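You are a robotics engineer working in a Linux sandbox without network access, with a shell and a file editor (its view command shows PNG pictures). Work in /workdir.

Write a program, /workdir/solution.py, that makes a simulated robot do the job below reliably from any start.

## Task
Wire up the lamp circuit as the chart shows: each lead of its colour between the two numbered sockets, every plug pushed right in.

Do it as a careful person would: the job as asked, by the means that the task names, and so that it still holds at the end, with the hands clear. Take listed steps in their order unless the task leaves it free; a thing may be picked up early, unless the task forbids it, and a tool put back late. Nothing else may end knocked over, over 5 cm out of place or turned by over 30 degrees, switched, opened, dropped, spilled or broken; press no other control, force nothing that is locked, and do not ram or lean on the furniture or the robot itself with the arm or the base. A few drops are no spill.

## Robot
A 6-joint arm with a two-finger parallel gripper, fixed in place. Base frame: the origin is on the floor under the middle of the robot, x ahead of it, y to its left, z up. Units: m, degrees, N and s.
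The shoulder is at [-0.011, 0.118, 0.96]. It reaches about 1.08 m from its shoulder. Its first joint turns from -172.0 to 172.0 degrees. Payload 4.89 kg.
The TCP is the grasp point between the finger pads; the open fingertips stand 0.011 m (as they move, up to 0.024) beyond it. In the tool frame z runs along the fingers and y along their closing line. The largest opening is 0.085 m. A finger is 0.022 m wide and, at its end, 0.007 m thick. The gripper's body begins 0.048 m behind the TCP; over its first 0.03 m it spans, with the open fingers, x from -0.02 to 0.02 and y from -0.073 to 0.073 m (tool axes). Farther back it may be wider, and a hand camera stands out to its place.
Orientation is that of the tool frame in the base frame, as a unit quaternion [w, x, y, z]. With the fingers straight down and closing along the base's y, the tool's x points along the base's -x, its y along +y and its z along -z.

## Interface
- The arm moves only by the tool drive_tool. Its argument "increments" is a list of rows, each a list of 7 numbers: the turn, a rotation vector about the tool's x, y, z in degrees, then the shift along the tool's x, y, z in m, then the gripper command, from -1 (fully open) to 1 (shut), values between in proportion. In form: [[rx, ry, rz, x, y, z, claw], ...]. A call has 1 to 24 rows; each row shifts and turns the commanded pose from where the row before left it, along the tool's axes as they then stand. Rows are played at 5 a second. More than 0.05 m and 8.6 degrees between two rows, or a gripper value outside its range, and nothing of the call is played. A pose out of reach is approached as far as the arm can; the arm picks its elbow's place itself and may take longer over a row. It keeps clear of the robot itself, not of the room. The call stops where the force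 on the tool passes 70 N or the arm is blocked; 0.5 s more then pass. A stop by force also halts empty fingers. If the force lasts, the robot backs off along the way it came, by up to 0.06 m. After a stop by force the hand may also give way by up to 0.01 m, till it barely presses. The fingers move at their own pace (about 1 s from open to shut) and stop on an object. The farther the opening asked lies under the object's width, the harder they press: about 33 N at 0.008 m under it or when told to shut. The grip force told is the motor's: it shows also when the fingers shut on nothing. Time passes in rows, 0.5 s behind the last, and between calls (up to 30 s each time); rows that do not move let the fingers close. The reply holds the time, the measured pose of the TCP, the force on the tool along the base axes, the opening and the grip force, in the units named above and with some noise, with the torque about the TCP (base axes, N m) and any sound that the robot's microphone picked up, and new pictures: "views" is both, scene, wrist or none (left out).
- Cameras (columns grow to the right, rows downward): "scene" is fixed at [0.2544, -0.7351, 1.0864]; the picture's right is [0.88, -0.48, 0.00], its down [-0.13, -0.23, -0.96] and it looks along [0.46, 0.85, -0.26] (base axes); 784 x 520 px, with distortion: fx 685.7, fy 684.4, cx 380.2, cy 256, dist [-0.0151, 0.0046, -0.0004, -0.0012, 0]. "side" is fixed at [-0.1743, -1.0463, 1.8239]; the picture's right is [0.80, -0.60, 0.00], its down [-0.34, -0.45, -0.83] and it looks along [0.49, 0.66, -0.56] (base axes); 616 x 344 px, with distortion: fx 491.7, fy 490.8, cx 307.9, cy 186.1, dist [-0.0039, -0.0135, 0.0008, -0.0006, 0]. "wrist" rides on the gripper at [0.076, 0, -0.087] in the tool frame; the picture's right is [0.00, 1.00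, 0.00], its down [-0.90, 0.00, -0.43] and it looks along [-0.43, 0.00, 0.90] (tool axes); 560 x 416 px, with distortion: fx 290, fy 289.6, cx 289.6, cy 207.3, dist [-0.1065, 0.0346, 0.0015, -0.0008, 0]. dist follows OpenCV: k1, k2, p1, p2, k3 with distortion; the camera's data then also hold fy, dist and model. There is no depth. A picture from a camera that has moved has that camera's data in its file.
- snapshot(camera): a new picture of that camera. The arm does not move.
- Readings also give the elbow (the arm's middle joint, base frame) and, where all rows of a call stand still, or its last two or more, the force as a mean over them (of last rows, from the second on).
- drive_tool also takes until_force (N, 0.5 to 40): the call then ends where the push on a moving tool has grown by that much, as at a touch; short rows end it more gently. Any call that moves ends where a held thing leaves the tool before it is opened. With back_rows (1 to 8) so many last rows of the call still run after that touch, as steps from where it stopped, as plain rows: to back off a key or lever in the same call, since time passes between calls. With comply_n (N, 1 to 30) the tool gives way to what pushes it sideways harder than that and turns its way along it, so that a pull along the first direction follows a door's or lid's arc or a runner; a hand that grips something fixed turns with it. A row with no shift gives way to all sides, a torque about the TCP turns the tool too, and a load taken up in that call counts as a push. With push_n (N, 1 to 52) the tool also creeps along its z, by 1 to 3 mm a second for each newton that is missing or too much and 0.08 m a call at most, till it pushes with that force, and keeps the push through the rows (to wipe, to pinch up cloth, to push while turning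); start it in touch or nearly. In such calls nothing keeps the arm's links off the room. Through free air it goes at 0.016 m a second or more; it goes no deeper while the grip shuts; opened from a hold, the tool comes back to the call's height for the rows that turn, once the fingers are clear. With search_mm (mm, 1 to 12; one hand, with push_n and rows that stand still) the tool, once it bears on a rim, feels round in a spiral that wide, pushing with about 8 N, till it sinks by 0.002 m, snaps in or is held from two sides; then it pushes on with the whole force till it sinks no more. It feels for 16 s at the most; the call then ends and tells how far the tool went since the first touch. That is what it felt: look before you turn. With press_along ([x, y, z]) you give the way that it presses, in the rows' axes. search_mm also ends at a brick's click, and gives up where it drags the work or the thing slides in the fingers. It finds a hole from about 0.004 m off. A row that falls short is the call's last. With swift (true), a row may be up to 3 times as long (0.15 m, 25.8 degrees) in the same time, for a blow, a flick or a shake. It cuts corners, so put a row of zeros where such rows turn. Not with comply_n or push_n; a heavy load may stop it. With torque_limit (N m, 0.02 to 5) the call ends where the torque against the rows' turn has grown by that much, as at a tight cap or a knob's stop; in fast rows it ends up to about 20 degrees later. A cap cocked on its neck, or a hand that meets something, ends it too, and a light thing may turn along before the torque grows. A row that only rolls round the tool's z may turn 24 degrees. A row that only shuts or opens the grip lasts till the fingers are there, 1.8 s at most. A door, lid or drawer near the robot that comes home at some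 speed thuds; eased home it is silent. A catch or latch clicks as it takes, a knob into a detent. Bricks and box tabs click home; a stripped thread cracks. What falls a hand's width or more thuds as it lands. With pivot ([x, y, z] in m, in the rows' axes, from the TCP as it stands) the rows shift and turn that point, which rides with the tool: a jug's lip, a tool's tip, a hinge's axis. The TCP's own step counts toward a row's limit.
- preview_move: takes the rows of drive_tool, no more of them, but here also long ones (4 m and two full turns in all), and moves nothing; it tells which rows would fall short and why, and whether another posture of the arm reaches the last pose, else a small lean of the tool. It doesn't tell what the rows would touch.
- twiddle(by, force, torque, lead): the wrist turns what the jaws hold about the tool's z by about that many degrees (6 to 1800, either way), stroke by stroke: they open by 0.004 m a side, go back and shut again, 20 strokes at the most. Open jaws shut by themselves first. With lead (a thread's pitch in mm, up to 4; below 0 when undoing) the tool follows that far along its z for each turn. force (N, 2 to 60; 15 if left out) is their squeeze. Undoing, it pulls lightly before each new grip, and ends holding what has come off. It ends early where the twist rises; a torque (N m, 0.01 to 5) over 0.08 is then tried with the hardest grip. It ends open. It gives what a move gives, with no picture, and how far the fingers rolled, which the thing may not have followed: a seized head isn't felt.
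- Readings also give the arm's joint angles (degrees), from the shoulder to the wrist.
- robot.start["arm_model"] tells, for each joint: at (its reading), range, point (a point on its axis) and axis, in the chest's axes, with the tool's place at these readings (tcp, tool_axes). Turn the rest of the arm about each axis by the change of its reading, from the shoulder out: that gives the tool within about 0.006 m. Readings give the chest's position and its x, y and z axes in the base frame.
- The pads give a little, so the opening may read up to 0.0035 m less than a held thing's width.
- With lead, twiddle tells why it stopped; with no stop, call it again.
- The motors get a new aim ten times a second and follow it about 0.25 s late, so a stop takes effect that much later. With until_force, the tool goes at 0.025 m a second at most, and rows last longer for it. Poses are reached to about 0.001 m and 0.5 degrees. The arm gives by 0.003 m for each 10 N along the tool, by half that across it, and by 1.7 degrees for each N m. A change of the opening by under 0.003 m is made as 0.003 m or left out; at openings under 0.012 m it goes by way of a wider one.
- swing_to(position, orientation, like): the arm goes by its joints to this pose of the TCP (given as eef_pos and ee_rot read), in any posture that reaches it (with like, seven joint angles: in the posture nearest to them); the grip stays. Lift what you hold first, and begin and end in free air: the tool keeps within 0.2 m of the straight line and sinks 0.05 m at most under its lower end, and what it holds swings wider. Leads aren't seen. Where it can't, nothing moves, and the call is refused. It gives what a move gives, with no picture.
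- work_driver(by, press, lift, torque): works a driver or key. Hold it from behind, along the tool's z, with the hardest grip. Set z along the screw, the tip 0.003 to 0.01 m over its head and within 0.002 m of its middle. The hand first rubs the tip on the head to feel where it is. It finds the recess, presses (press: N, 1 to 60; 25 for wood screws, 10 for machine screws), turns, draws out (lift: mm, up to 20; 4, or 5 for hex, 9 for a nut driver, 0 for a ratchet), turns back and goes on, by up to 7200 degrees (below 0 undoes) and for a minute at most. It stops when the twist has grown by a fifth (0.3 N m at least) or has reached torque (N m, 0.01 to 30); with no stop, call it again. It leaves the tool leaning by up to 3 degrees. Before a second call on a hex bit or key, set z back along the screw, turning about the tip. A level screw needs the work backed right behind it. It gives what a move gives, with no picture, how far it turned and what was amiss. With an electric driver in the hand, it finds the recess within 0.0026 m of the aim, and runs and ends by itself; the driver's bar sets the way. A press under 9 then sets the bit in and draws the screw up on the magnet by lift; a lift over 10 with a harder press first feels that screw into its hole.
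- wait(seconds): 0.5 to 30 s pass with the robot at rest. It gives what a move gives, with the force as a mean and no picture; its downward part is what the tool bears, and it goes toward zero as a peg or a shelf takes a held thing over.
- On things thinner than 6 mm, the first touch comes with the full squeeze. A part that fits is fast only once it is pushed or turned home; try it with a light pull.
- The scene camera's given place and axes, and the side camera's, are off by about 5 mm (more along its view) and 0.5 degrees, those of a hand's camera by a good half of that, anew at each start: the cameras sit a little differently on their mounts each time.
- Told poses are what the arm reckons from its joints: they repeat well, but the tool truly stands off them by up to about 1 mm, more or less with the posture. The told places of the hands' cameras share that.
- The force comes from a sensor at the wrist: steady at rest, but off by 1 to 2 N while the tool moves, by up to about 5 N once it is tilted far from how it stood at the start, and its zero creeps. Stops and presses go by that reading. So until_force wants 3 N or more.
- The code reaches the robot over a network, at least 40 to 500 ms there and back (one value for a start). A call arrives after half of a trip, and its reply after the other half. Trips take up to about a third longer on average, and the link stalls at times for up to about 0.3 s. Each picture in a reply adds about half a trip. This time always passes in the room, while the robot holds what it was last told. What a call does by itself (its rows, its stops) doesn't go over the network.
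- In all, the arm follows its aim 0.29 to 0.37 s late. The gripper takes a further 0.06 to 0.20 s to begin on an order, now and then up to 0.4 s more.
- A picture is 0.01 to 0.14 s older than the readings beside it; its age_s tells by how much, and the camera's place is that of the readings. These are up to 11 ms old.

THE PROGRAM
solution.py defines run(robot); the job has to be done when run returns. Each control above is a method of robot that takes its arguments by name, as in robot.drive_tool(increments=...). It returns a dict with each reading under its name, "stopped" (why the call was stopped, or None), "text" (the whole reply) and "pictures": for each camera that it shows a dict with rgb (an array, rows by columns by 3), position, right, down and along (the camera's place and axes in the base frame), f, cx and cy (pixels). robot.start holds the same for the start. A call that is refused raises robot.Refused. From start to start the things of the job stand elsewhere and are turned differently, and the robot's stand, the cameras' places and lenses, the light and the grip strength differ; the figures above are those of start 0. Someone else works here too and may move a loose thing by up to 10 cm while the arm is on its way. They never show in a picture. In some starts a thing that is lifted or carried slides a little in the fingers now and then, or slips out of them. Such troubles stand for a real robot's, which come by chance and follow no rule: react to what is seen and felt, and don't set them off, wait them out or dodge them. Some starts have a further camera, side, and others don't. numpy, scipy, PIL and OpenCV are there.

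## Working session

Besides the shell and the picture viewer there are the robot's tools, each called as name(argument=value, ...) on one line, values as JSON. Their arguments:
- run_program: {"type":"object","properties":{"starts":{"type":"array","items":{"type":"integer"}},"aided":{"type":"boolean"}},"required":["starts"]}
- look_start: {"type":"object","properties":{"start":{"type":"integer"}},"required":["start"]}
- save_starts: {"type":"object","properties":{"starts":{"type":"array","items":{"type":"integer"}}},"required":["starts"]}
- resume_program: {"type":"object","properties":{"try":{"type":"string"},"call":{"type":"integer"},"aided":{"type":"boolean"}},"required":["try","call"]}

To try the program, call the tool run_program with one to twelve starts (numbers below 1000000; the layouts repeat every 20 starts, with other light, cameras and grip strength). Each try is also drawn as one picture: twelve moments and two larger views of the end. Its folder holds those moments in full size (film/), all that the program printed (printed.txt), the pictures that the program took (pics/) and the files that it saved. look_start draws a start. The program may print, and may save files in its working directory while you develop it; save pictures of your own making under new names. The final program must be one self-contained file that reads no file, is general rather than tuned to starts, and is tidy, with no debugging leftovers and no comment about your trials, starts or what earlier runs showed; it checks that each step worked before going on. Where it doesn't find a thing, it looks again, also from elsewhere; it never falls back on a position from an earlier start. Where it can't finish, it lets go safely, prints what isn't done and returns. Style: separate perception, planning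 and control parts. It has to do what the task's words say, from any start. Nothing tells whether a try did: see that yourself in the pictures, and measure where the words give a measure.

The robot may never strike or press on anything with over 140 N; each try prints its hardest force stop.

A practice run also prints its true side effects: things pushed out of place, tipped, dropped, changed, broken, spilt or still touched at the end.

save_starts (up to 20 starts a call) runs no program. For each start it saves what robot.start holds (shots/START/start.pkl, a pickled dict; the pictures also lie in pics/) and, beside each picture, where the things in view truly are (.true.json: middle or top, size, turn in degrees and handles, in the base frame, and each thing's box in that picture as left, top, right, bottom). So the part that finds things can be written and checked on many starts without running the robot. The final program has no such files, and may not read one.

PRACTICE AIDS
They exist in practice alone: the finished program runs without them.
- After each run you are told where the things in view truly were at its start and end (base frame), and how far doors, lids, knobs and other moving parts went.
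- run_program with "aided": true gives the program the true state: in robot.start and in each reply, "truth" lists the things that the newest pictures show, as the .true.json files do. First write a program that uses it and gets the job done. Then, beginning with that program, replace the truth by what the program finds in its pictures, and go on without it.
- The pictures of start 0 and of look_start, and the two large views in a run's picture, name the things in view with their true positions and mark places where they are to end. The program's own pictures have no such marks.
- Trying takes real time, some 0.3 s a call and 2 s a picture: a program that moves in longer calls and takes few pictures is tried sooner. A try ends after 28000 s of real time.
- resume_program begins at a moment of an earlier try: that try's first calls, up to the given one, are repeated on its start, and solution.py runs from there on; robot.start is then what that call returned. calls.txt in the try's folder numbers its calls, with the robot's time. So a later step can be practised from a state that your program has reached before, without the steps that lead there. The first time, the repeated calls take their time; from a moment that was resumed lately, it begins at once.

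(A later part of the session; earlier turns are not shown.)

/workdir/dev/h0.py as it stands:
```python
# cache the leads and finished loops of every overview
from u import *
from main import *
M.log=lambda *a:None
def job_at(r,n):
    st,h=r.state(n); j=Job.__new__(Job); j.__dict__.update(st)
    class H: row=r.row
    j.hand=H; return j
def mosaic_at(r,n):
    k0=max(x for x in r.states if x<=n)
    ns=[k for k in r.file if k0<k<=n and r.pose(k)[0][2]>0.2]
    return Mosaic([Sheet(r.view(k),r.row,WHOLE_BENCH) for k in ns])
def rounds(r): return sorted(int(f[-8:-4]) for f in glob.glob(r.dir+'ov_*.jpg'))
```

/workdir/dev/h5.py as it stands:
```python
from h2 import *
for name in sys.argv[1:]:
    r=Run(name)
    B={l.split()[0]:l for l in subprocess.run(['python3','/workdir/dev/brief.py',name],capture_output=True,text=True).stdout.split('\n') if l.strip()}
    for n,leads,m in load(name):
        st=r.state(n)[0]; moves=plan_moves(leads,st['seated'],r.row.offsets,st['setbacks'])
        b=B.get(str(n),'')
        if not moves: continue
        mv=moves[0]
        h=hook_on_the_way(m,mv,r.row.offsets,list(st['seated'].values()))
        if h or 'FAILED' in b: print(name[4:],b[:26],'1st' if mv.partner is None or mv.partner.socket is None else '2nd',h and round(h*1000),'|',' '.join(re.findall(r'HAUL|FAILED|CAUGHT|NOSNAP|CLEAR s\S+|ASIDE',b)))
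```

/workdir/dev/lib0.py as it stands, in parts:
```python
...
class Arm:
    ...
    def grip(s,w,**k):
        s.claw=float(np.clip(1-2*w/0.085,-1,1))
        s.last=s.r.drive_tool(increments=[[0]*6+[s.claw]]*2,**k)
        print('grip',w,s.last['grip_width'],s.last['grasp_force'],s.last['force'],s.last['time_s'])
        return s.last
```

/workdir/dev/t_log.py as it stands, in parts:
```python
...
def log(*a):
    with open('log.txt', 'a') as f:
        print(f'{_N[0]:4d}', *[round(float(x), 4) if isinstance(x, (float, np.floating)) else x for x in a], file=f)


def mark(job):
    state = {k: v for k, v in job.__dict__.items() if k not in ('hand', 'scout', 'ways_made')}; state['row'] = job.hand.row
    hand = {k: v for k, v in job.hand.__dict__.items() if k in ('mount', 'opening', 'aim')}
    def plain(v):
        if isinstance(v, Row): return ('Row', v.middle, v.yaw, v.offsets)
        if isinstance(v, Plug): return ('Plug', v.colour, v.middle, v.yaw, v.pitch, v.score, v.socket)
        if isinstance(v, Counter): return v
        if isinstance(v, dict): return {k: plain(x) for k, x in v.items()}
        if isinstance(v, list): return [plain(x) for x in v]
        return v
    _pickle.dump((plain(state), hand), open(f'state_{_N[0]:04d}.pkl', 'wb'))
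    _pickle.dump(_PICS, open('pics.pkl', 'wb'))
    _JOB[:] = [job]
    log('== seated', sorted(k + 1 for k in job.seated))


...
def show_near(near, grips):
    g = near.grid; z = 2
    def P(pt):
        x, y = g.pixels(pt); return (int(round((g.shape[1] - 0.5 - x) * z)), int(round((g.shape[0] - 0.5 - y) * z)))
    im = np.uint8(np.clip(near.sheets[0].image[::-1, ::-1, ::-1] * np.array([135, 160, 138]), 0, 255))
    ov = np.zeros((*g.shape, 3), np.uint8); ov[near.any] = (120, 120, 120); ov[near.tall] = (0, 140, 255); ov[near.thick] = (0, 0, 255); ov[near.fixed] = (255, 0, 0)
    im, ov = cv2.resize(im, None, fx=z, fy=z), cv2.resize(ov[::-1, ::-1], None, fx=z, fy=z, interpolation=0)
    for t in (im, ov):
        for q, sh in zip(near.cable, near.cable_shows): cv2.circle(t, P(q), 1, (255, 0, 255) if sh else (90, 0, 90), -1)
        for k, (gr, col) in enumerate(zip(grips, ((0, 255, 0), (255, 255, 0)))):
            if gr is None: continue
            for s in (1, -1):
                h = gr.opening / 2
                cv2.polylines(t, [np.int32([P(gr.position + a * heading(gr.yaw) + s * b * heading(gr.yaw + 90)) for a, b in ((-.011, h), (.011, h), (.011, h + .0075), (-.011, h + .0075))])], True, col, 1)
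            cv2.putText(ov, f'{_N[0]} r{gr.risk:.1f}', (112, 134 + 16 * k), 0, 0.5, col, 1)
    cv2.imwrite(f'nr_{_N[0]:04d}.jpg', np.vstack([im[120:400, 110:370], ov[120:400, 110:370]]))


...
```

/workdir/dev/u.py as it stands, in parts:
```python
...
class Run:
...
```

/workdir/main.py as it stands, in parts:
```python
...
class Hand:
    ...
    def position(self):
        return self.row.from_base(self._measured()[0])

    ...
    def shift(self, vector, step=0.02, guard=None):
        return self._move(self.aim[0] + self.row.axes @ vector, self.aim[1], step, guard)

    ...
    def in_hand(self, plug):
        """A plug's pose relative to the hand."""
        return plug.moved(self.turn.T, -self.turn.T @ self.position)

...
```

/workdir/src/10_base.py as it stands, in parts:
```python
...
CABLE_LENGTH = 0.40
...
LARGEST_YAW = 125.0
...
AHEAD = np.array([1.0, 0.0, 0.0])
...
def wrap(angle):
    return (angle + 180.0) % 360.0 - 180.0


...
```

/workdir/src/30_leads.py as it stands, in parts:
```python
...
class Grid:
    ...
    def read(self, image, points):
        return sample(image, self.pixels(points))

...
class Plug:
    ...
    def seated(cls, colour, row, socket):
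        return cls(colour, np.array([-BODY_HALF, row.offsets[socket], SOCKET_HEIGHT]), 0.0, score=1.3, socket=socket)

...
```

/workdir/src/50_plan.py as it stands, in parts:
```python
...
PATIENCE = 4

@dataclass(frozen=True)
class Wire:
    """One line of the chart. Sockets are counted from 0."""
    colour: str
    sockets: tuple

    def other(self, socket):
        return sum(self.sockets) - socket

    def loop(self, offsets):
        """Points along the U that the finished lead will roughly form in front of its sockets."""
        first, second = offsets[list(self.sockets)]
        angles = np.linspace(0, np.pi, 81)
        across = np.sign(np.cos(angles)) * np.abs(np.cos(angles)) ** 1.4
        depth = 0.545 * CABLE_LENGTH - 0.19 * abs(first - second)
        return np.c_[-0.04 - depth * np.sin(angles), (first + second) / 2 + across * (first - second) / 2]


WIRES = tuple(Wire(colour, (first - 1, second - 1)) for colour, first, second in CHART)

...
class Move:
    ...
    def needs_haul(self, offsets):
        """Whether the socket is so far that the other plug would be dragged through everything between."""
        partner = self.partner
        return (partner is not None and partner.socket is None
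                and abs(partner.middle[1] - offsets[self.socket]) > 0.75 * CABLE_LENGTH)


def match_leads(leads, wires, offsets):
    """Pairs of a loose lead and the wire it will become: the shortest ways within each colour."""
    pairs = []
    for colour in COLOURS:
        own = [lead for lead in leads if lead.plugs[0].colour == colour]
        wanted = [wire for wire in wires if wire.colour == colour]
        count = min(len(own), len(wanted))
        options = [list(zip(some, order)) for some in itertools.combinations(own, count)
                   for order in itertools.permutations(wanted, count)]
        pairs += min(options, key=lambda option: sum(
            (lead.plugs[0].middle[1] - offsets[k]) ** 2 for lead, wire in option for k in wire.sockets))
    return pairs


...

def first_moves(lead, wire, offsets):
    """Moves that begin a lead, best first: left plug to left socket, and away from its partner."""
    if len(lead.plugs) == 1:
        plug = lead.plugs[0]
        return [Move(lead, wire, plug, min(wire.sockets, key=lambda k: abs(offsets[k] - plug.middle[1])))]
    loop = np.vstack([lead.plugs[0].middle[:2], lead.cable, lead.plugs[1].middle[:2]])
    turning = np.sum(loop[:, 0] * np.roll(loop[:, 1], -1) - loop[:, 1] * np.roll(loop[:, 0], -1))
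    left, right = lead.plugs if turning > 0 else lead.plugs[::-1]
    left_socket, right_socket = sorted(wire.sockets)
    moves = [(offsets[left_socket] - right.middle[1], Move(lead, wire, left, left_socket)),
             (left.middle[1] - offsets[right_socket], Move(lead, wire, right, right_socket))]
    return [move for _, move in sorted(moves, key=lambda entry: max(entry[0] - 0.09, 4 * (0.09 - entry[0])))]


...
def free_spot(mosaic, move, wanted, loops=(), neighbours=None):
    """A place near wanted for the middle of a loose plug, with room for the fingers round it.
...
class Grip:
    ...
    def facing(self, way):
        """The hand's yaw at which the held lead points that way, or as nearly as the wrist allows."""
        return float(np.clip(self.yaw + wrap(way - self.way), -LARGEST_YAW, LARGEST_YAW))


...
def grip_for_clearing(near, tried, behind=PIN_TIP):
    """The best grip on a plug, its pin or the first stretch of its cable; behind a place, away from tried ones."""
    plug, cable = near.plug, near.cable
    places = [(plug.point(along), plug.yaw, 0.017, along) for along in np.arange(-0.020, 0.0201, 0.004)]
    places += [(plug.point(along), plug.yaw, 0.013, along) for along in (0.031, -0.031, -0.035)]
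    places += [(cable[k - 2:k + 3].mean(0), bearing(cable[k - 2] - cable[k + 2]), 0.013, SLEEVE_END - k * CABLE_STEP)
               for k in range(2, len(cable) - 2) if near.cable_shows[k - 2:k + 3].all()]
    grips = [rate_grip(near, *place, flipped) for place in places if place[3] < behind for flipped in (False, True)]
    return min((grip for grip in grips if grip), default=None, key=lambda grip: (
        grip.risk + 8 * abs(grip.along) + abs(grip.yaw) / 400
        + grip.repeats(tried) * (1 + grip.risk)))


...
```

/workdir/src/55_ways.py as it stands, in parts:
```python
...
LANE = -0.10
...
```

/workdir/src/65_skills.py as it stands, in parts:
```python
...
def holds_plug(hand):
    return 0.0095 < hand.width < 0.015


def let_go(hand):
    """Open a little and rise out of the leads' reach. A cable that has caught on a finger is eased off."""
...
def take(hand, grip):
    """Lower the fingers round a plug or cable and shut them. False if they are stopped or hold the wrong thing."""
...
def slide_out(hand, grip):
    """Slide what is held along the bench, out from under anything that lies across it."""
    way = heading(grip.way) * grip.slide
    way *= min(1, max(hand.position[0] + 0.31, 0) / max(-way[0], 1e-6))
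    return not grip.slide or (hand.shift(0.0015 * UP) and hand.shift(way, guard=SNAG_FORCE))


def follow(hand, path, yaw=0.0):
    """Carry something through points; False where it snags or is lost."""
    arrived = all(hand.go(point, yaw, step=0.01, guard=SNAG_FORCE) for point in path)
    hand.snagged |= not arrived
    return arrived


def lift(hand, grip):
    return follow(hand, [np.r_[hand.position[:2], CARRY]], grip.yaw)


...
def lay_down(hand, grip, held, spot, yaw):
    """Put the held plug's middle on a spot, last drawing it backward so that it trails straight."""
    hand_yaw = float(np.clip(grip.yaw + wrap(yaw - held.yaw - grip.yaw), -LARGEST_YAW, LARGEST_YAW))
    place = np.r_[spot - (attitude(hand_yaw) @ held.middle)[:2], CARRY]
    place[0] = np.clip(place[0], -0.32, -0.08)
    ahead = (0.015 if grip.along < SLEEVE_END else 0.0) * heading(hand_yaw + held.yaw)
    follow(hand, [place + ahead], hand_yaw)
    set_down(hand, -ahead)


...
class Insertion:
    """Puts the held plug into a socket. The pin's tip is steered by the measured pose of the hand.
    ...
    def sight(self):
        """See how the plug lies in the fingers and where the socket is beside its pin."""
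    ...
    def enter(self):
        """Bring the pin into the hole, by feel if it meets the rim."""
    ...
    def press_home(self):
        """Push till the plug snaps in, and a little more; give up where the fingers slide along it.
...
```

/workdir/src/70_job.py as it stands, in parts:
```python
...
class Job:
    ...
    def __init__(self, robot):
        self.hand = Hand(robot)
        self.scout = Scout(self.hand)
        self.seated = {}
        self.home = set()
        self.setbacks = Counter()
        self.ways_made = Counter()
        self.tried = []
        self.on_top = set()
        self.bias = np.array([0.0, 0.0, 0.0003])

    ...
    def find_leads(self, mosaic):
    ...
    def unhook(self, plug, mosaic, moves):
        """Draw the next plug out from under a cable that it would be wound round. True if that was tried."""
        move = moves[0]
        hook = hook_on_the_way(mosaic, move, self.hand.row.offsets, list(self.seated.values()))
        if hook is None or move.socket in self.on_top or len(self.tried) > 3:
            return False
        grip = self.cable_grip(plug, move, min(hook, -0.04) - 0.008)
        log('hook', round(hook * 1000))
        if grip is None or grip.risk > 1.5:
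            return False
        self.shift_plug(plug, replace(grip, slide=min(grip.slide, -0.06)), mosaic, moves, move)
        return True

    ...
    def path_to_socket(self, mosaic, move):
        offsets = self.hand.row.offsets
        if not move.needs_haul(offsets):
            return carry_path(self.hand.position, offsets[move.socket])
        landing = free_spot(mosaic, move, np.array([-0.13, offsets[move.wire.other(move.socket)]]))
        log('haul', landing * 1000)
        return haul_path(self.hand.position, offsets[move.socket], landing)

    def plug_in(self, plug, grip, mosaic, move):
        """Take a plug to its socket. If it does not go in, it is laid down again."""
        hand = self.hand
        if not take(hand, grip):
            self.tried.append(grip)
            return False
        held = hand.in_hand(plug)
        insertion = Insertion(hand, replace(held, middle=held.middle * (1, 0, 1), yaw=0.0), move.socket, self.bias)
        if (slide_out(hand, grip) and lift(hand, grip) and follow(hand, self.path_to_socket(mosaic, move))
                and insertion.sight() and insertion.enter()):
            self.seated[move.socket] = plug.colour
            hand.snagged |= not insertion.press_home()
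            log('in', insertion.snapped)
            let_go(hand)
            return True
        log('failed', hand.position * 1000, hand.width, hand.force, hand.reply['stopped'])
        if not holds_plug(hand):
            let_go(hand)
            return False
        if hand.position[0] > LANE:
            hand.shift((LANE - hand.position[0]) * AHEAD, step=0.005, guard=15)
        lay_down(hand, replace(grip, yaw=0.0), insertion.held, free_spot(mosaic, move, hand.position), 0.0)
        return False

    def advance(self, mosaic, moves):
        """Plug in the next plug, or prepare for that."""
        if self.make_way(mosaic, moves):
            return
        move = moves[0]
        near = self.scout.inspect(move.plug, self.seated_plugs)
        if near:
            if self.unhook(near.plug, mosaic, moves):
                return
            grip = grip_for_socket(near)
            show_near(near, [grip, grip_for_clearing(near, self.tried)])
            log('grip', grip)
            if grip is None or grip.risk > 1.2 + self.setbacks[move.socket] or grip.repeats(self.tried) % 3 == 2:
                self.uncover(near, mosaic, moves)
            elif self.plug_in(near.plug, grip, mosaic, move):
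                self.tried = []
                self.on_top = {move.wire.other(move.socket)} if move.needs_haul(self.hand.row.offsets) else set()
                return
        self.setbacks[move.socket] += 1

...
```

```bash
cd /workdir; cat > dev/ed.py <<'E'
def sub(f,a,b,n=1):
    s=open('/workdir/src/'+f).read(); assert s.count(a)>=1,(f,a); assert n==0 or s.count(a)==n,(f,a,s.count(a)); open('/workdir/src/'+f,'w').write(s.replace(a,b))
def between(f,a,b,new):
    s=open('/workdir/src/'+f).read(); i=s.index(a); j=s.index(b,i) if b else len(s); open('/workdir/src/'+f,'w').write(s[:i]+new+s[j:])
E
cd dev; python3 - <<'E'
from ed import *
between('50_plan.py','@dataclass\nclass Move','def match_leads','''@dataclass
class Move:
    """A loose plug, its lead, and the socket it is to go into; with haul, the whole lead is lifted on the way."""
    lead: Lead
    wire: Wire
    plug: Plug
    socket: int
    haul: bool = False

    @property
    def partner(self):
        return next((plug for plug in self.lead.plugs if plug is not self.plug), None)

    @property
    def other_socket(self):
        return self.wire.other(self.socket)


''')
sub('50_plan.py','''def first_moves(lead, wire, offsets):
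    """Moves that begin a lead, best first: left plug to left socket, and away from its partner."""
''','''def first_moves(lead, wire, offsets, setbacks):
    """Moves that begin a lead, best first: left plug to left socket, and away from its partner.

    A partner that is far from that socket, or has proved hard to grip, is hauled along.
    """
''')
sub('50_plan.py','''    return [move for _, move in sorted(moves, key=lambda entry: max(''','''    for _, move in moves:
        move.haul = (abs(move.partner.middle[1] - offsets[move.socket]) > 0.75 * CABLE_LENGTH
                     or setbacks[move.other_socket] >= PATIENCE)
    return [move for _, move in sorted(moves, key=lambda entry: max(''')
sub('50_plan.py','first_moves(lead, wire, offsets)\n','first_moves(lead, wire, offsets, setbacks)\n')
sub('50_plan.py','abs(grip.yaw) / 400','abs(wrap(grip.yaw - grip.way)) / 1000')
sub('65_skills.py','hand_yaw = float(np.clip(grip.yaw + wrap(yaw - held.yaw - grip.yaw), -LARGEST_YAW, LARGEST_YAW))','hand_yaw = grip.facing(yaw)')
sub('70_job.py','if not move.needs_haul(offsets):','if not move.haul:')
sub('70_job.py','offsets[move.wire.other(move.socket)]','offsets[move.other_socket]')
sub('70_job.py','len(self.tried) > 3','sum(grip.far_behind for grip in self.tried) >= 3')
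between('70_job.py','    def plug_in','    def advance','''    def plug_in(self, plug, grip, mosaic, move):
        """Take a plug to its socket. If it snags on the way it is taken back; if it won't go in, laid down."""
        hand = self.hand
        if not take(hand, grip):
            self.tried.append(grip)
            return False
        held = hand.in_hand(plug)
        insertion = Insertion(hand, replace(held, middle=held.middle * (1, 0, 1), yaw=0.0), move.socket, self.bias)
        carried = slide_out(hand, grip) and lift(hand, grip) and follow(hand, self.path_to_socket(mosaic, move))
        if carried and insertion.sight() and insertion.enter():
            self.note_seated(move)
            hand.snagged |= not insertion.press_home()
            log('in', insertion.snapped)
            let_go(hand)
            return True
        log('failed', hand.position * 1000, hand.width, hand.force, hand.reply['stopped'])
        self.on_top.discard(move.socket)
        if not holds_plug(hand):
            let_go(hand)
            return False
        if hand.position[0] > LANE and not hand.shift((LANE - hand.position[0]) * AHEAD, step=0.005, guard=15):
            log('stuck')
        spot = free_spot(mosaic, move, hand.position if carried else plug.middle)
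        lay_down(hand, replace(grip, yaw=0.0, way=0.0), insertion.held, spot, 0.0)
        return False

    def note_seated(self, move):
        self.seated[move.socket] = move.plug.colour
        self.tried, self.on_top = [], set()
        if move.haul:
            self.on_top.add(move.other_socket)
            self.setbacks[move.other_socket] = 0

''')
sub('70_job.py','''        if hand.position[0] > LANE and not hand.shift((LANE - hand.position[0]) * AHEAD, step=0.005, guard=15):
            log('stuck')
''','''        if hand.position[0] > LANE:
            hand.shift((LANE - hand.position[0]) * AHEAD, step=0.005, guard=15)
''')
sub('70_job.py','''                self.tried = []
                self.on_top = {move.wire.other(move.socket)} if move.needs_haul(self.hand.row.offsets) else set()
''','')
E
cd ..; sed -i "s/('hand', 'scout', 'ways_made')/('hand', 'scout', 'ways_made', 'tried')/; s/im\[120:400, 110:370\], ov\[120:400, 110:370\]/im[150:490, 150:450], ov[150:490, 150:450]/; s/(112, 134 + 16 \* k)/(152, 164 + 16 * k)/" dev/t_log.py; dev/build.sh dev/t_log.py; cd dev; cat h1a.txt; python3 h5.py 016_start{56,59} 015_start20 016_start58; cat > m1.py <<'E'
from h0 import *
import tracemalloc,resource
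r=Run('016_start54'); print(resource.getrusage(0).ru_maxrss//1024)
tracemalloc.start(); t=time.time()
m=mosaic_at(r,54); print([x>>20 for x in tracemalloc.get_traced_memory()],time.time()-t); tracemalloc.reset_peak()
j=job_at(r,54); j.find_leads(m); print([x>>20 for x in tracemalloc.get_traced_memory()],time.time()-t,resource.getrusage(0).ru_maxrss//1024)
E
python3 m1.py
```

```text
016_start57 41 loop scores [0. 0. 0.] 426 MB
016_start59 21 loop scores [0. 0. 0.] 478 MB
start56 487 yel(-186,-24,101)>11 z 2nd -124 | 
start59 391 red(-99,-7,-58)>1 z8p5 1st -105 | FAILED CAUGHT CAUGHT CAUGHT
start59 429 red(-111,58,-36)>1 SIN 1st -126 | CLEAR s20
start59 449 red(-91,42,-36)>1 SING 1st -133 | FAILED
start59 479 red(-106,138,20)>1 SIN 1st -141 | 
start20 149 yel(-187,-262,-64)>11  2nd -43 | 
start58 417 yel(-151,-208,22)>8 r0 1st -81 | 
start58 550 blu(-103,-354,-98)>12  2nd -57 | 
90
[97, 186] 1.3972084522247314
[97, 152] 9.508328199386597 305
```

```bash
cd /workdir; ls; wc -l src/*.py; cat dev/build.sh; cat dev/t_log.py; ls runs | tail -30; free -m; nproc
```

```text
dev
main.py
pics
runs
shots
solution.py
src
start0
v
  178 src/10_base.py
   97 src/20_sockets.py
  313 src/30_leads.py
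  232 src/35_fit.py
  290 src/50_plan.py
   41 src/55_ways.py
   93 src/60_hand.py
  174 src/65_skills.py
  326 src/70_job.py
 1744 total
#!/bin/bash
cd /workdir; cat src/*.py > main.py
if [ -n "$1" ]; then cat main.py "$@" > solution.py; else cp main.py solution.py; fi
python3 -c "import ast;ast.parse(open('/workdir/solution.py').read())"


# ---- development only
import pickle as _pickle, copy as _copy
np.set_printoptions(precision=1, suppress=True, linewidth=200)
_N = [0]
_PICS = []
_JOB = []
_PAL = np.array([[0,0,255],[0,220,255],[0,200,0],[255,80,0],[255,255,255]],float)


class _Rec:
    def __init__(self, robot):
        self._r = robot; self.start = robot.start; self.Refused = robot.Refused
    def __getattr__(self, name):
        f = getattr(self._r, name)
        def call(*a, **k):
            r = f(*a, **k); _N[0] += 1
            if r.get('pictures'):
                _PICS.append((_N[0], {k: v for k, v in r.items() if k not in ('pictures', 'truth')},
                              {c: {k: v for k, v in p.items() if k != 'rgb'} for c, p in r['pictures'].items()}))
            if r.get('heard') or (r.get('stopped') and 'until_force' not in k): log('   !', r.get('heard'), r.get('stopped'))
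            return r
        return call


def log(*a):
    with open('log.txt', 'a') as f:
        print(f'{_N[0]:4d}', *[round(float(x), 4) if isinstance(x, (float, np.floating)) else x for x in a], file=f)


def mark(job):
    state = {k: v for k, v in job.__dict__.items() if k not in ('hand', 'scout', 'ways_made', 'tried')}; state['row'] = job.hand.row
    hand = {k: v for k, v in job.hand.__dict__.items() if k in ('mount', 'opening', 'aim')}
    def plain(v):
        if isinstance(v, Row): return ('Row', v.middle, v.yaw, v.offsets)
        if isinstance(v, Plug): return ('Plug', v.colour, v.middle, v.yaw, v.pitch, v.score, v.socket)
        if isinstance(v, Counter): return v
        if isinstance(v, dict): return {k: plain(x) for k, x in v.items()}
        if isinstance(v, list): return [plain(x) for x in v]
        return v
    _pickle.dump((plain(state), hand), open(f'state_{_N[0]:04d}.pkl', 'wb'))
    _pickle.dump(_PICS, open('pics.pkl', 'wb'))
    _JOB[:] = [job]
    log('== seated', sorted(k + 1 for k in job.seated))


def _draw(b, leads=(), chosen=None):
    g = b.grid
    def P(pt):
        x, y = g.pixels(pt); return (int(round(g.shape[1] - 0.5 - x)), int(round(g.shape[0] - 0.5 - y)))
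    im = sum(p.image * (b.source == k)[..., None] * p.seen[..., None] for k, p in enumerate(b.sheets))[..., ::-1] * np.array([135, 160, 138])
    im = np.ascontiguousarray(np.uint8(np.clip(im, 0, 255))[::-1, ::-1])
    for l in leads:
        for q in l.cable[::3]: cv2.circle(im, P(q), 1, (255, 0, 255), -1)
        for p in l.plugs:
            cv2.arrowedLine(im, P(p.point(-0.017)), P(p.point(0.033)), (255, 255, 255) if p is chosen else (255, 0, 255), 1, tipLength=0.2)
    cv2.putText(im, str(_N[0]), (170, 440), 0, 0.8, (255, 255, 255), 2)
    return im


def show(job, mosaic, leads, move):
    cv2.imwrite(f'ov_{_N[0]:04d}.jpg', _draw(mosaic, leads, move and move.plug)[:, 150:1120])
    log('leads', ' '.join(f"{l.plugs[0].colour[:3]}{len(l.plugs)}:{l.score:.1f}" for l in leads),
        '| move', move and (move.plug.colour, move.plug.middle[:2] * 1000, round(move.plug.yaw), move.socket + 1))


def show_near(near, grips):
    g = near.grid; z = 2
    def P(pt):
        x, y = g.pixels(pt); return (int(round((g.shape[1] - 0.5 - x) * z)), int(round((g.shape[0] - 0.5 - y) * z)))
    im = np.uint8(np.clip(near.sheets[0].image[::-1, ::-1, ::-1] * np.array([135, 160, 138]), 0, 255))
    ov = np.zeros((*g.shape, 3), np.uint8); ov[near.any] = (120, 120, 120); ov[near.tall] = (0, 140, 255); ov[near.thick] = (0, 0, 255); ov[near.fixed] = (255, 0, 0)
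    im, ov = cv2.resize(im, None, fx=z, fy=z), cv2.resize(ov[::-1, ::-1], None, fx=z, fy=z, interpolation=0)
    for t in (im, ov):
        for q, sh in zip(near.cable, near.cable_shows): cv2.circle(t, P(q), 1, (255, 0, 255) if sh else (90, 0, 90), -1)
        for k, (gr, col) in enumerate(zip(grips, ((0, 255, 0), (255, 255, 0)))):
            if gr is None: continue
            for s in (1, -1):
                h = gr.opening / 2
                cv2.polylines(t, [np.int32([P(gr.position + a * heading(gr.yaw) + s * b * heading(gr.yaw + 90)) for a, b in ((-.011, h), (.011, h), (.011, h + .0075), (-.011, h + .0075))])], True, col, 1)
            cv2.putText(ov, f'{_N[0]} r{gr.risk:.1f}', (152, 164 + 16 * k), 0, 0.5, col, 1)
    cv2.imwrite(f'nr_{_N[0]:04d}.jpg', np.vstack([im[150:490, 150:450], ov[150:490, 150:450]]))


Grip.__repr__ = lambda g: f'at{g.position * 1000} yaw{g.yaw:.0f} o{g.opening * 1000:.0f} s{g.along * 1000:.0f} r{g.risk:.1f} b{g.slide * 1000:.0f}'
_run = run
def run(robot):
    try:
        _run(_Rec(robot))
    finally:
        _pickle.dump(_PICS, open('pics.pkl', 'wb'))
        print('home', _JOB and len(_JOB[0].home), 'setbacks', _JOB and sum(_JOB[0].setbacks.values()))
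008_start3
008_start4
009_start4
010_start0
010_start3
010_start4
011_start4
012_start4
013_start4
014_start4
015_start20
015_start21
015_start23
015_start25
015_start26
015_start27
015_start28
015_start29
016_start42
016_start44
016_start50
016_start51
016_start52
016_start53
016_start54
016_start55
016_start56
016_start57
016_start58
016_start59
               total        used        free      shared  buff/cache   available
Mem:            3984         335        3350          13         527        3649
Swap:              0           0           0
2
```

```bash
cd /workdir; cat src/70_job.py
```

```text
# ======================================================================== control: looking


class Scout:
    """Takes the hand camera to where something can be seen, and measures it."""

    FAR_POSES = (([0.48, 0.05, 1.05], 0, 40), ([0.42, 0.0, 1.15], 0, 35), ([0.45, 0.2, 1.08], -20, 40),
                 ([0.45, -0.15, 1.08], 20, 40), ([0.55, 0.05, 1.1], 0, 30))
    # Beside the row's middle, yaw, tilt, back from the sockets, up from the bench.
    RING_POSES = ((0.24, -25, 35, 0.10, 0.12), (0.22, 30, 5, 0.08, 0.12), (0.0, 0, 50, 0.11, 0.13),
                  (-0.22, -30, 5, 0.08, 0.12), (-0.24, 25, 35, 0.10, 0.12))

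    def __init__(self, hand):
        self.hand = hand

    def survey(self):
        """Find the row of sockets and calibrate the camera on it. True if that worked."""
        hand, base = self.hand, self.hand.row
        for pose in self.FAR_POSES:
            hand.row = base
            hand.go(*pose)
            rough = find_row(hand.look())
            if rough is None:
                continue
            hand.row, views = rough, []
            for side, yaw, tilt, back, up in self.RING_POSES:
                hand.go(np.array([0, side, up]) - back * heading(yaw), yaw, tilt)
                views.append(hand.look())
            fit = adjust_row(views, rough)
            if fit:
                hand.row, hand.mount = fit
                return True
        return False

    def overview(self, misses):
        """The whole bench. After misses it is seen from nearer and from other places."""
        hand, sheets = self.hand, []
        hand.opening = FULL_OPENING
        back, up, sides = -0.235, CLEAR_OF_LEADS, (-0.3, 0.0, 0.3)
        if misses:
            back, up = (-0.19, -0.15, -0.23)[misses % 3], 0.26
            sides = np.linspace(-0.34, 0.34, 5) + 0.04 * (-1) ** misses
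        for side in sorted(sides, key=lambda side: -side * hand.position[1]):
            hand.go([back, side, up])
            sheets.append(Sheet(hand.look(), hand.row, WHOLE_BENCH))
        return Mosaic(sheets)

    def near_views(self, point, yaw):
        """Two near pictures of a point, from left and right of a line through it."""
        hand, views = self.hand, []
        hand.opening = FULL_OPENING
        left = heading(yaw + 90)
        for side in sorted((-0.035, 0.035), key=lambda side: -side * (hand.position - point) @ left):
            spot = point + side * left
            hand.go([min(spot[0] + 0.015, -0.035), spot[1], HOVER])
            views.append(hand.look())
        return views

    def surroundings(self, views, plug, middle, seated):
        grid = Grid.around(middle, 0.15, height=CABLE_RADIUS)
        return Surroundings([Sheet(view, self.hand.row, grid) for view in views], plug, seated)

    def inspect(self, plug, seated):
        """The plug's exact pose and what lies round it, or None if it is no longer there."""
        row, views = self.hand.row, self.near_views(plug.middle, plug.yaw)
        sheets = [Sheet(view, row, Grid.around(plug.middle, 0.07)) for view in views]
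        guesses = [found for sheet in sheets for found in find_plugs(Mosaic([sheet]), plug.colour, seated)
                   if np.linalg.norm(found.middle - plug.middle) < 0.02]

        def merit(fit):
            distance = np.linalg.norm((fit[0].middle - plug.middle)[:2])
            return fit[1] - 20 * max(distance - 0.008, 0) - 0.1 * (abs(wrap(fit[0].yaw - plug.yaw)) > 90)

        exact, agreement = max((measure_loose(views, row, guess) for guess in guesses + [plug]), key=merit)
        log('fit', exact.middle * 1000, round(exact.yaw, 1), round(exact.pitch, 1), round(agreement, 2))
        return self.surroundings(views, exact, exact.middle, seated) if agreement > 0.35 else None

    def inspect_cable(self, plug, cable, seated):
        """What lies round the stretch of cable behind an inspected plug."""
        middle = np.r_[cable[16], 0]
        return self.surroundings(self.near_views(middle, bearing(cable[10] - cable[22])), plug, middle, seated)

    def gaps(self, plugs):
        """How far each plug stands out of its socket, by socket; None where it is missing."""
        hand, gaps = self.hand, {}
        hand.opening = FULL_OPENING
        plugs = sorted(plugs, key=lambda plug: -plug.middle[1] * hand.position[1])
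        while plugs:
            group = [plug for plug in plugs if abs(plug.middle[1] - plugs[0].middle[1]) < 0.125]
            plugs = plugs[len(group):]
            hand.go([-0.03, (group[0].middle[1] + group[-1].middle[1]) / 2, 0.095], 0, 10)
            view = hand.look()
            gaps.update({plug.socket: measure_gap(view, hand.row, plug) for plug in group})
        return gaps


# ======================================================================== job

MOST_ROUNDS = 70


class Job:
    """Rounds of looking at the bench and moving one plug, till every plug is seen to be home."""

    def __init__(self, robot):
        self.hand = Hand(robot)
        self.scout = Scout(self.hand)
        self.seated = {}
        self.home = set()
        self.setbacks = Counter()
        self.ways_made = Counter()
        self.tried = []
        self.on_top = set()
        self.bias = np.array([0.0, 0.0, 0.0003])

    @property
    def seated_plugs(self):
        return [Plug.seated(colour, self.hand.row, socket) for socket, colour in self.seated.items()]

    def find_leads(self, mosaic):
        leads, seated = [], self.seated_plugs
        for colour in COLOURS:
            wires = [wire for wire in WIRES if wire.colour == colour and not set(wire.sockets) <= set(self.seated)]
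            anchors = [plug for plug in seated if any(plug.socket in wire.sockets for wire in wires)]
            if wires:
                leads += find_leads(mosaic, colour, seated, anchors, len(wires))
        return leads

    def shift_plug(self, plug, grip, mosaic, moves, move):
        """Move a loose plug to where it can be gripped, now or when its turn comes."""
        hand, offsets = self.hand, self.hand.row.offsets
        log('clear', grip)
        self.tried.append(grip)
        if not take(hand, grip):
            return
        held = hand.in_hand(plug)
        if not slide_out(hand, grip) or grip.slide > 0:
            set_down(hand)
            return
        wanted = np.array([-0.12, plug.middle[1]]) if grip.far_behind else plug.point(grip.slide)
        leeway = 0.08 if grip.far_behind else 0.02
        wanted[1] += np.clip(offsets[move.socket] - wanted[1], -leeway, leeway)
        neighbours = [other.plug for other in moves if other.plug is not move.plug and not grip.far_behind]
        spot = free_spot(mosaic, move, wanted, loops_before(moves, move, offsets), neighbours)
        log('spot', spot * 1000)
        if grip.far_behind:
            if trail(hand, grip, spot, move.partner):
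                self.on_top.add(move.socket)
        elif lift(hand, grip):
            lay_down(hand, grip, held, spot, np.clip(plug.yaw, -25, 25))
        else:
            set_down(hand)

    def make_way(self, mosaic, moves):
        """Move aside a plug that the next loop would cover. True if anything was touched."""
        wire = moves[0].wire
        for move in in_the_way(moves, self.hand.row.offsets):
            if self.ways_made[wire] >= 3:
                break
            self.ways_made[wire] += 1
            log('aside', move.plug.colour, move.plug.middle[:2] * 1000)
            near = self.scout.inspect(move.plug, self.seated_plugs)
            grip = near and grip_for_clearing(near, [])
            if grip and grip.on_body and grip.risk < 1:
                show_near(near, [None, grip])
                self.shift_plug(near.plug, grip, mosaic, moves, move)
                return True
        return False

    def cable_grip(self, plug, move, behind=PIN_TIP):
        far = self.scout.inspect_cable(plug, move.lead.cable_from(move.plug), self.seated_plugs)
        grip = grip_for_clearing(far, self.tried, behind)
        show_near(far, [None, grip])
        return grip

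    def unhook(self, plug, mosaic, moves):
        """Draw the next plug out from under a cable that it would be wound round. True if that was tried."""
        move = moves[0]
        hook = hook_on_the_way(mosaic, move, self.hand.row.offsets, list(self.seated.values()))
        if hook is None or move.socket in self.on_top or sum(grip.far_behind for grip in self.tried) >= 3:
            return False
        grip = self.cable_grip(plug, move, min(hook, -0.04) - 0.008)
        log('hook', round(hook * 1000))
        if grip is None or grip.risk > 1.5:
            return False
        self.shift_plug(plug, replace(grip, slide=min(grip.slide, -0.06)), mosaic, moves, move)
        return True

    def uncover(self, near, mosaic, moves):
        """Move the next plug, which cannot be gripped for its socket where it lies; or let it wait."""
        move = moves[0]
        grip = grip_for_clearing(near, self.tried)
        if grip is None or grip.risk > 0.5 or grip.repeats(self.tried):
            grip = min(filter(None, (grip, self.cable_grip(near.plug, move))), default=None,
                       key=lambda grip: grip.risk + grip.repeats(self.tried))
        if grip and grip.risk < 2 + self.setbacks[move.socket]:
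            self.shift_plug(near.plug, grip, mosaic, moves, move)
        else:
            log('postpone', grip)
            self.setbacks[move.socket] += PATIENCE - 1

    def path_to_socket(self, mosaic, move):
        offsets = self.hand.row.offsets
        if not move.haul:
            return carry_path(self.hand.position, offsets[move.socket])
        landing = free_spot(mosaic, move, np.array([-0.13, offsets[move.other_socket]]))
        log('haul', landing * 1000)
        return haul_path(self.hand.position, offsets[move.socket], landing)

    def plug_in(self, plug, grip, mosaic, move):
        """Take a plug to its socket. If it snags on the way it is taken back; if it won't go in, laid down."""
        hand = self.hand
        if not take(hand, grip):
            self.tried.append(grip)
            return False
        held = hand.in_hand(plug)
        insertion = Insertion(hand, replace(held, middle=held.middle * (1, 0, 1), yaw=0.0), move.socket, self.bias)
        carried = slide_out(hand, grip) and lift(hand, grip) and follow(hand, self.path_to_socket(mosaic, move))
        if carried and insertion.sight() and insertion.enter():
            self.note_seated(move)
            hand.snagged |= not insertion.press_home()
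            log('in', insertion.snapped)
            let_go(hand)
            return True
        log('failed', hand.position * 1000, hand.width, hand.force, hand.reply['stopped'])
        self.on_top.discard(move.socket)
        if not holds_plug(hand):
            let_go(hand)
            return False
        if hand.position[0] > LANE:
            hand.shift((LANE - hand.position[0]) * AHEAD, step=0.005, guard=15)
        spot = free_spot(mosaic, move, hand.position if carried else plug.middle)
        lay_down(hand, replace(grip, yaw=0.0, way=0.0), insertion.held, spot, 0.0)
        return False

    def note_seated(self, move):
        self.seated[move.socket] = move.plug.colour
        self.tried, self.on_top = [], set()
        if move.haul:
            self.on_top.add(move.other_socket)
            self.setbacks[move.other_socket] = 0

    def advance(self, mosaic, moves):
        """Plug in the next plug, or prepare for that."""
        if self.make_way(mosaic, moves):
            return
        move = moves[0]
        near = self.scout.inspect(move.plug, self.seated_plugs)
        if near:
            if self.unhook(near.plug, mosaic, moves):
                return
            grip = grip_for_socket(near)
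            show_near(near, [grip, grip_for_clearing(near, self.tried)])
            log('grip', grip)
            if grip is None or grip.risk > 1.2 + self.setbacks[move.socket] or grip.repeats(self.tried) % 3 == 2:
                self.uncover(near, mosaic, moves)
            elif self.plug_in(near.plug, grip, mosaic, move):
                return
        self.setbacks[move.socket] += 1

    def press_again(self, plug, gap):
        plug = replace(plug, middle=plug.middle - gap * AHEAD)
        log('reseat', plug.socket + 1, gap * 1000)
        if take(self.hand, grip_for_seated(plug)):
            Insertion(self.hand, self.hand.in_hand(plug), plug.socket, self.bias).press_home()
            let_go(self.hand)

    def check_plugs(self):
        """Look at the seated plugs, press home those that stand out, and forget those that are gone."""
        self.hand.snagged = False
        self.hand.sounds.clear()
        gaps = self.scout.gaps(self.seated_plugs)
        for plug in self.seated_plugs:
            k = plug.socket
            for attempt in range(4):
                if gaps[k] is not None and gaps[k] < LARGEST_GAP:
                    break
                if attempt and gaps[k] is not None:
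                    self.press_again(plug, gaps[k])
                gaps.update(self.scout.gaps([plug]))
                if gaps[k] is None:
                    del self.seated[k]
                    break
        self.home = {k for k in self.seated if gaps[k] < LARGEST_GAP}

    def work(self):
        hand, misses = self.hand, 0
        for _ in range(MOST_ROUNDS):
            mark(self)
            if hand.snagged or "pop" in hand.sounds or misses == 1 or len(self.seated) == len(SOCKET_SPACING):
                self.check_plugs()
            if len(self.seated) == len(SOCKET_SPACING) and not hand.snagged or misses > 4:
                return
            mosaic = self.scout.overview(misses)
            leads = self.find_leads(mosaic)
            moves = plan_moves(leads, self.seated, hand.row.offsets, self.setbacks)
            show(self, mosaic, leads, moves[0] if moves else None)
            misses = 0 if moves else misses + 1
            if moves:
                self.advance(mosaic, moves)
        self.check_plugs()

    def finish(self):
        """Leave the hand empty and clear, and say what is not done."""
        hand = self.hand
        if hand.opening == 0:
            set_down(hand)
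        if self.seated:
            hand.go([-0.2, hand.position[1], CLEAR_OF_LEADS])
        for wire in WIRES:
            if not set(wire.sockets) <= self.home:
                print(f"Not done: the {wire.colour} lead from {wire.sockets[0] + 1} to {wire.sockets[1] + 1}.")


def run(robot):
    job = Job(robot)
    try:
        if job.scout.survey():
            job.work()
        else:
            print("The sockets were not found.")
    except Exception as trouble:
        print(f"Stopped early: {trouble!r}")
    job.finish()
```

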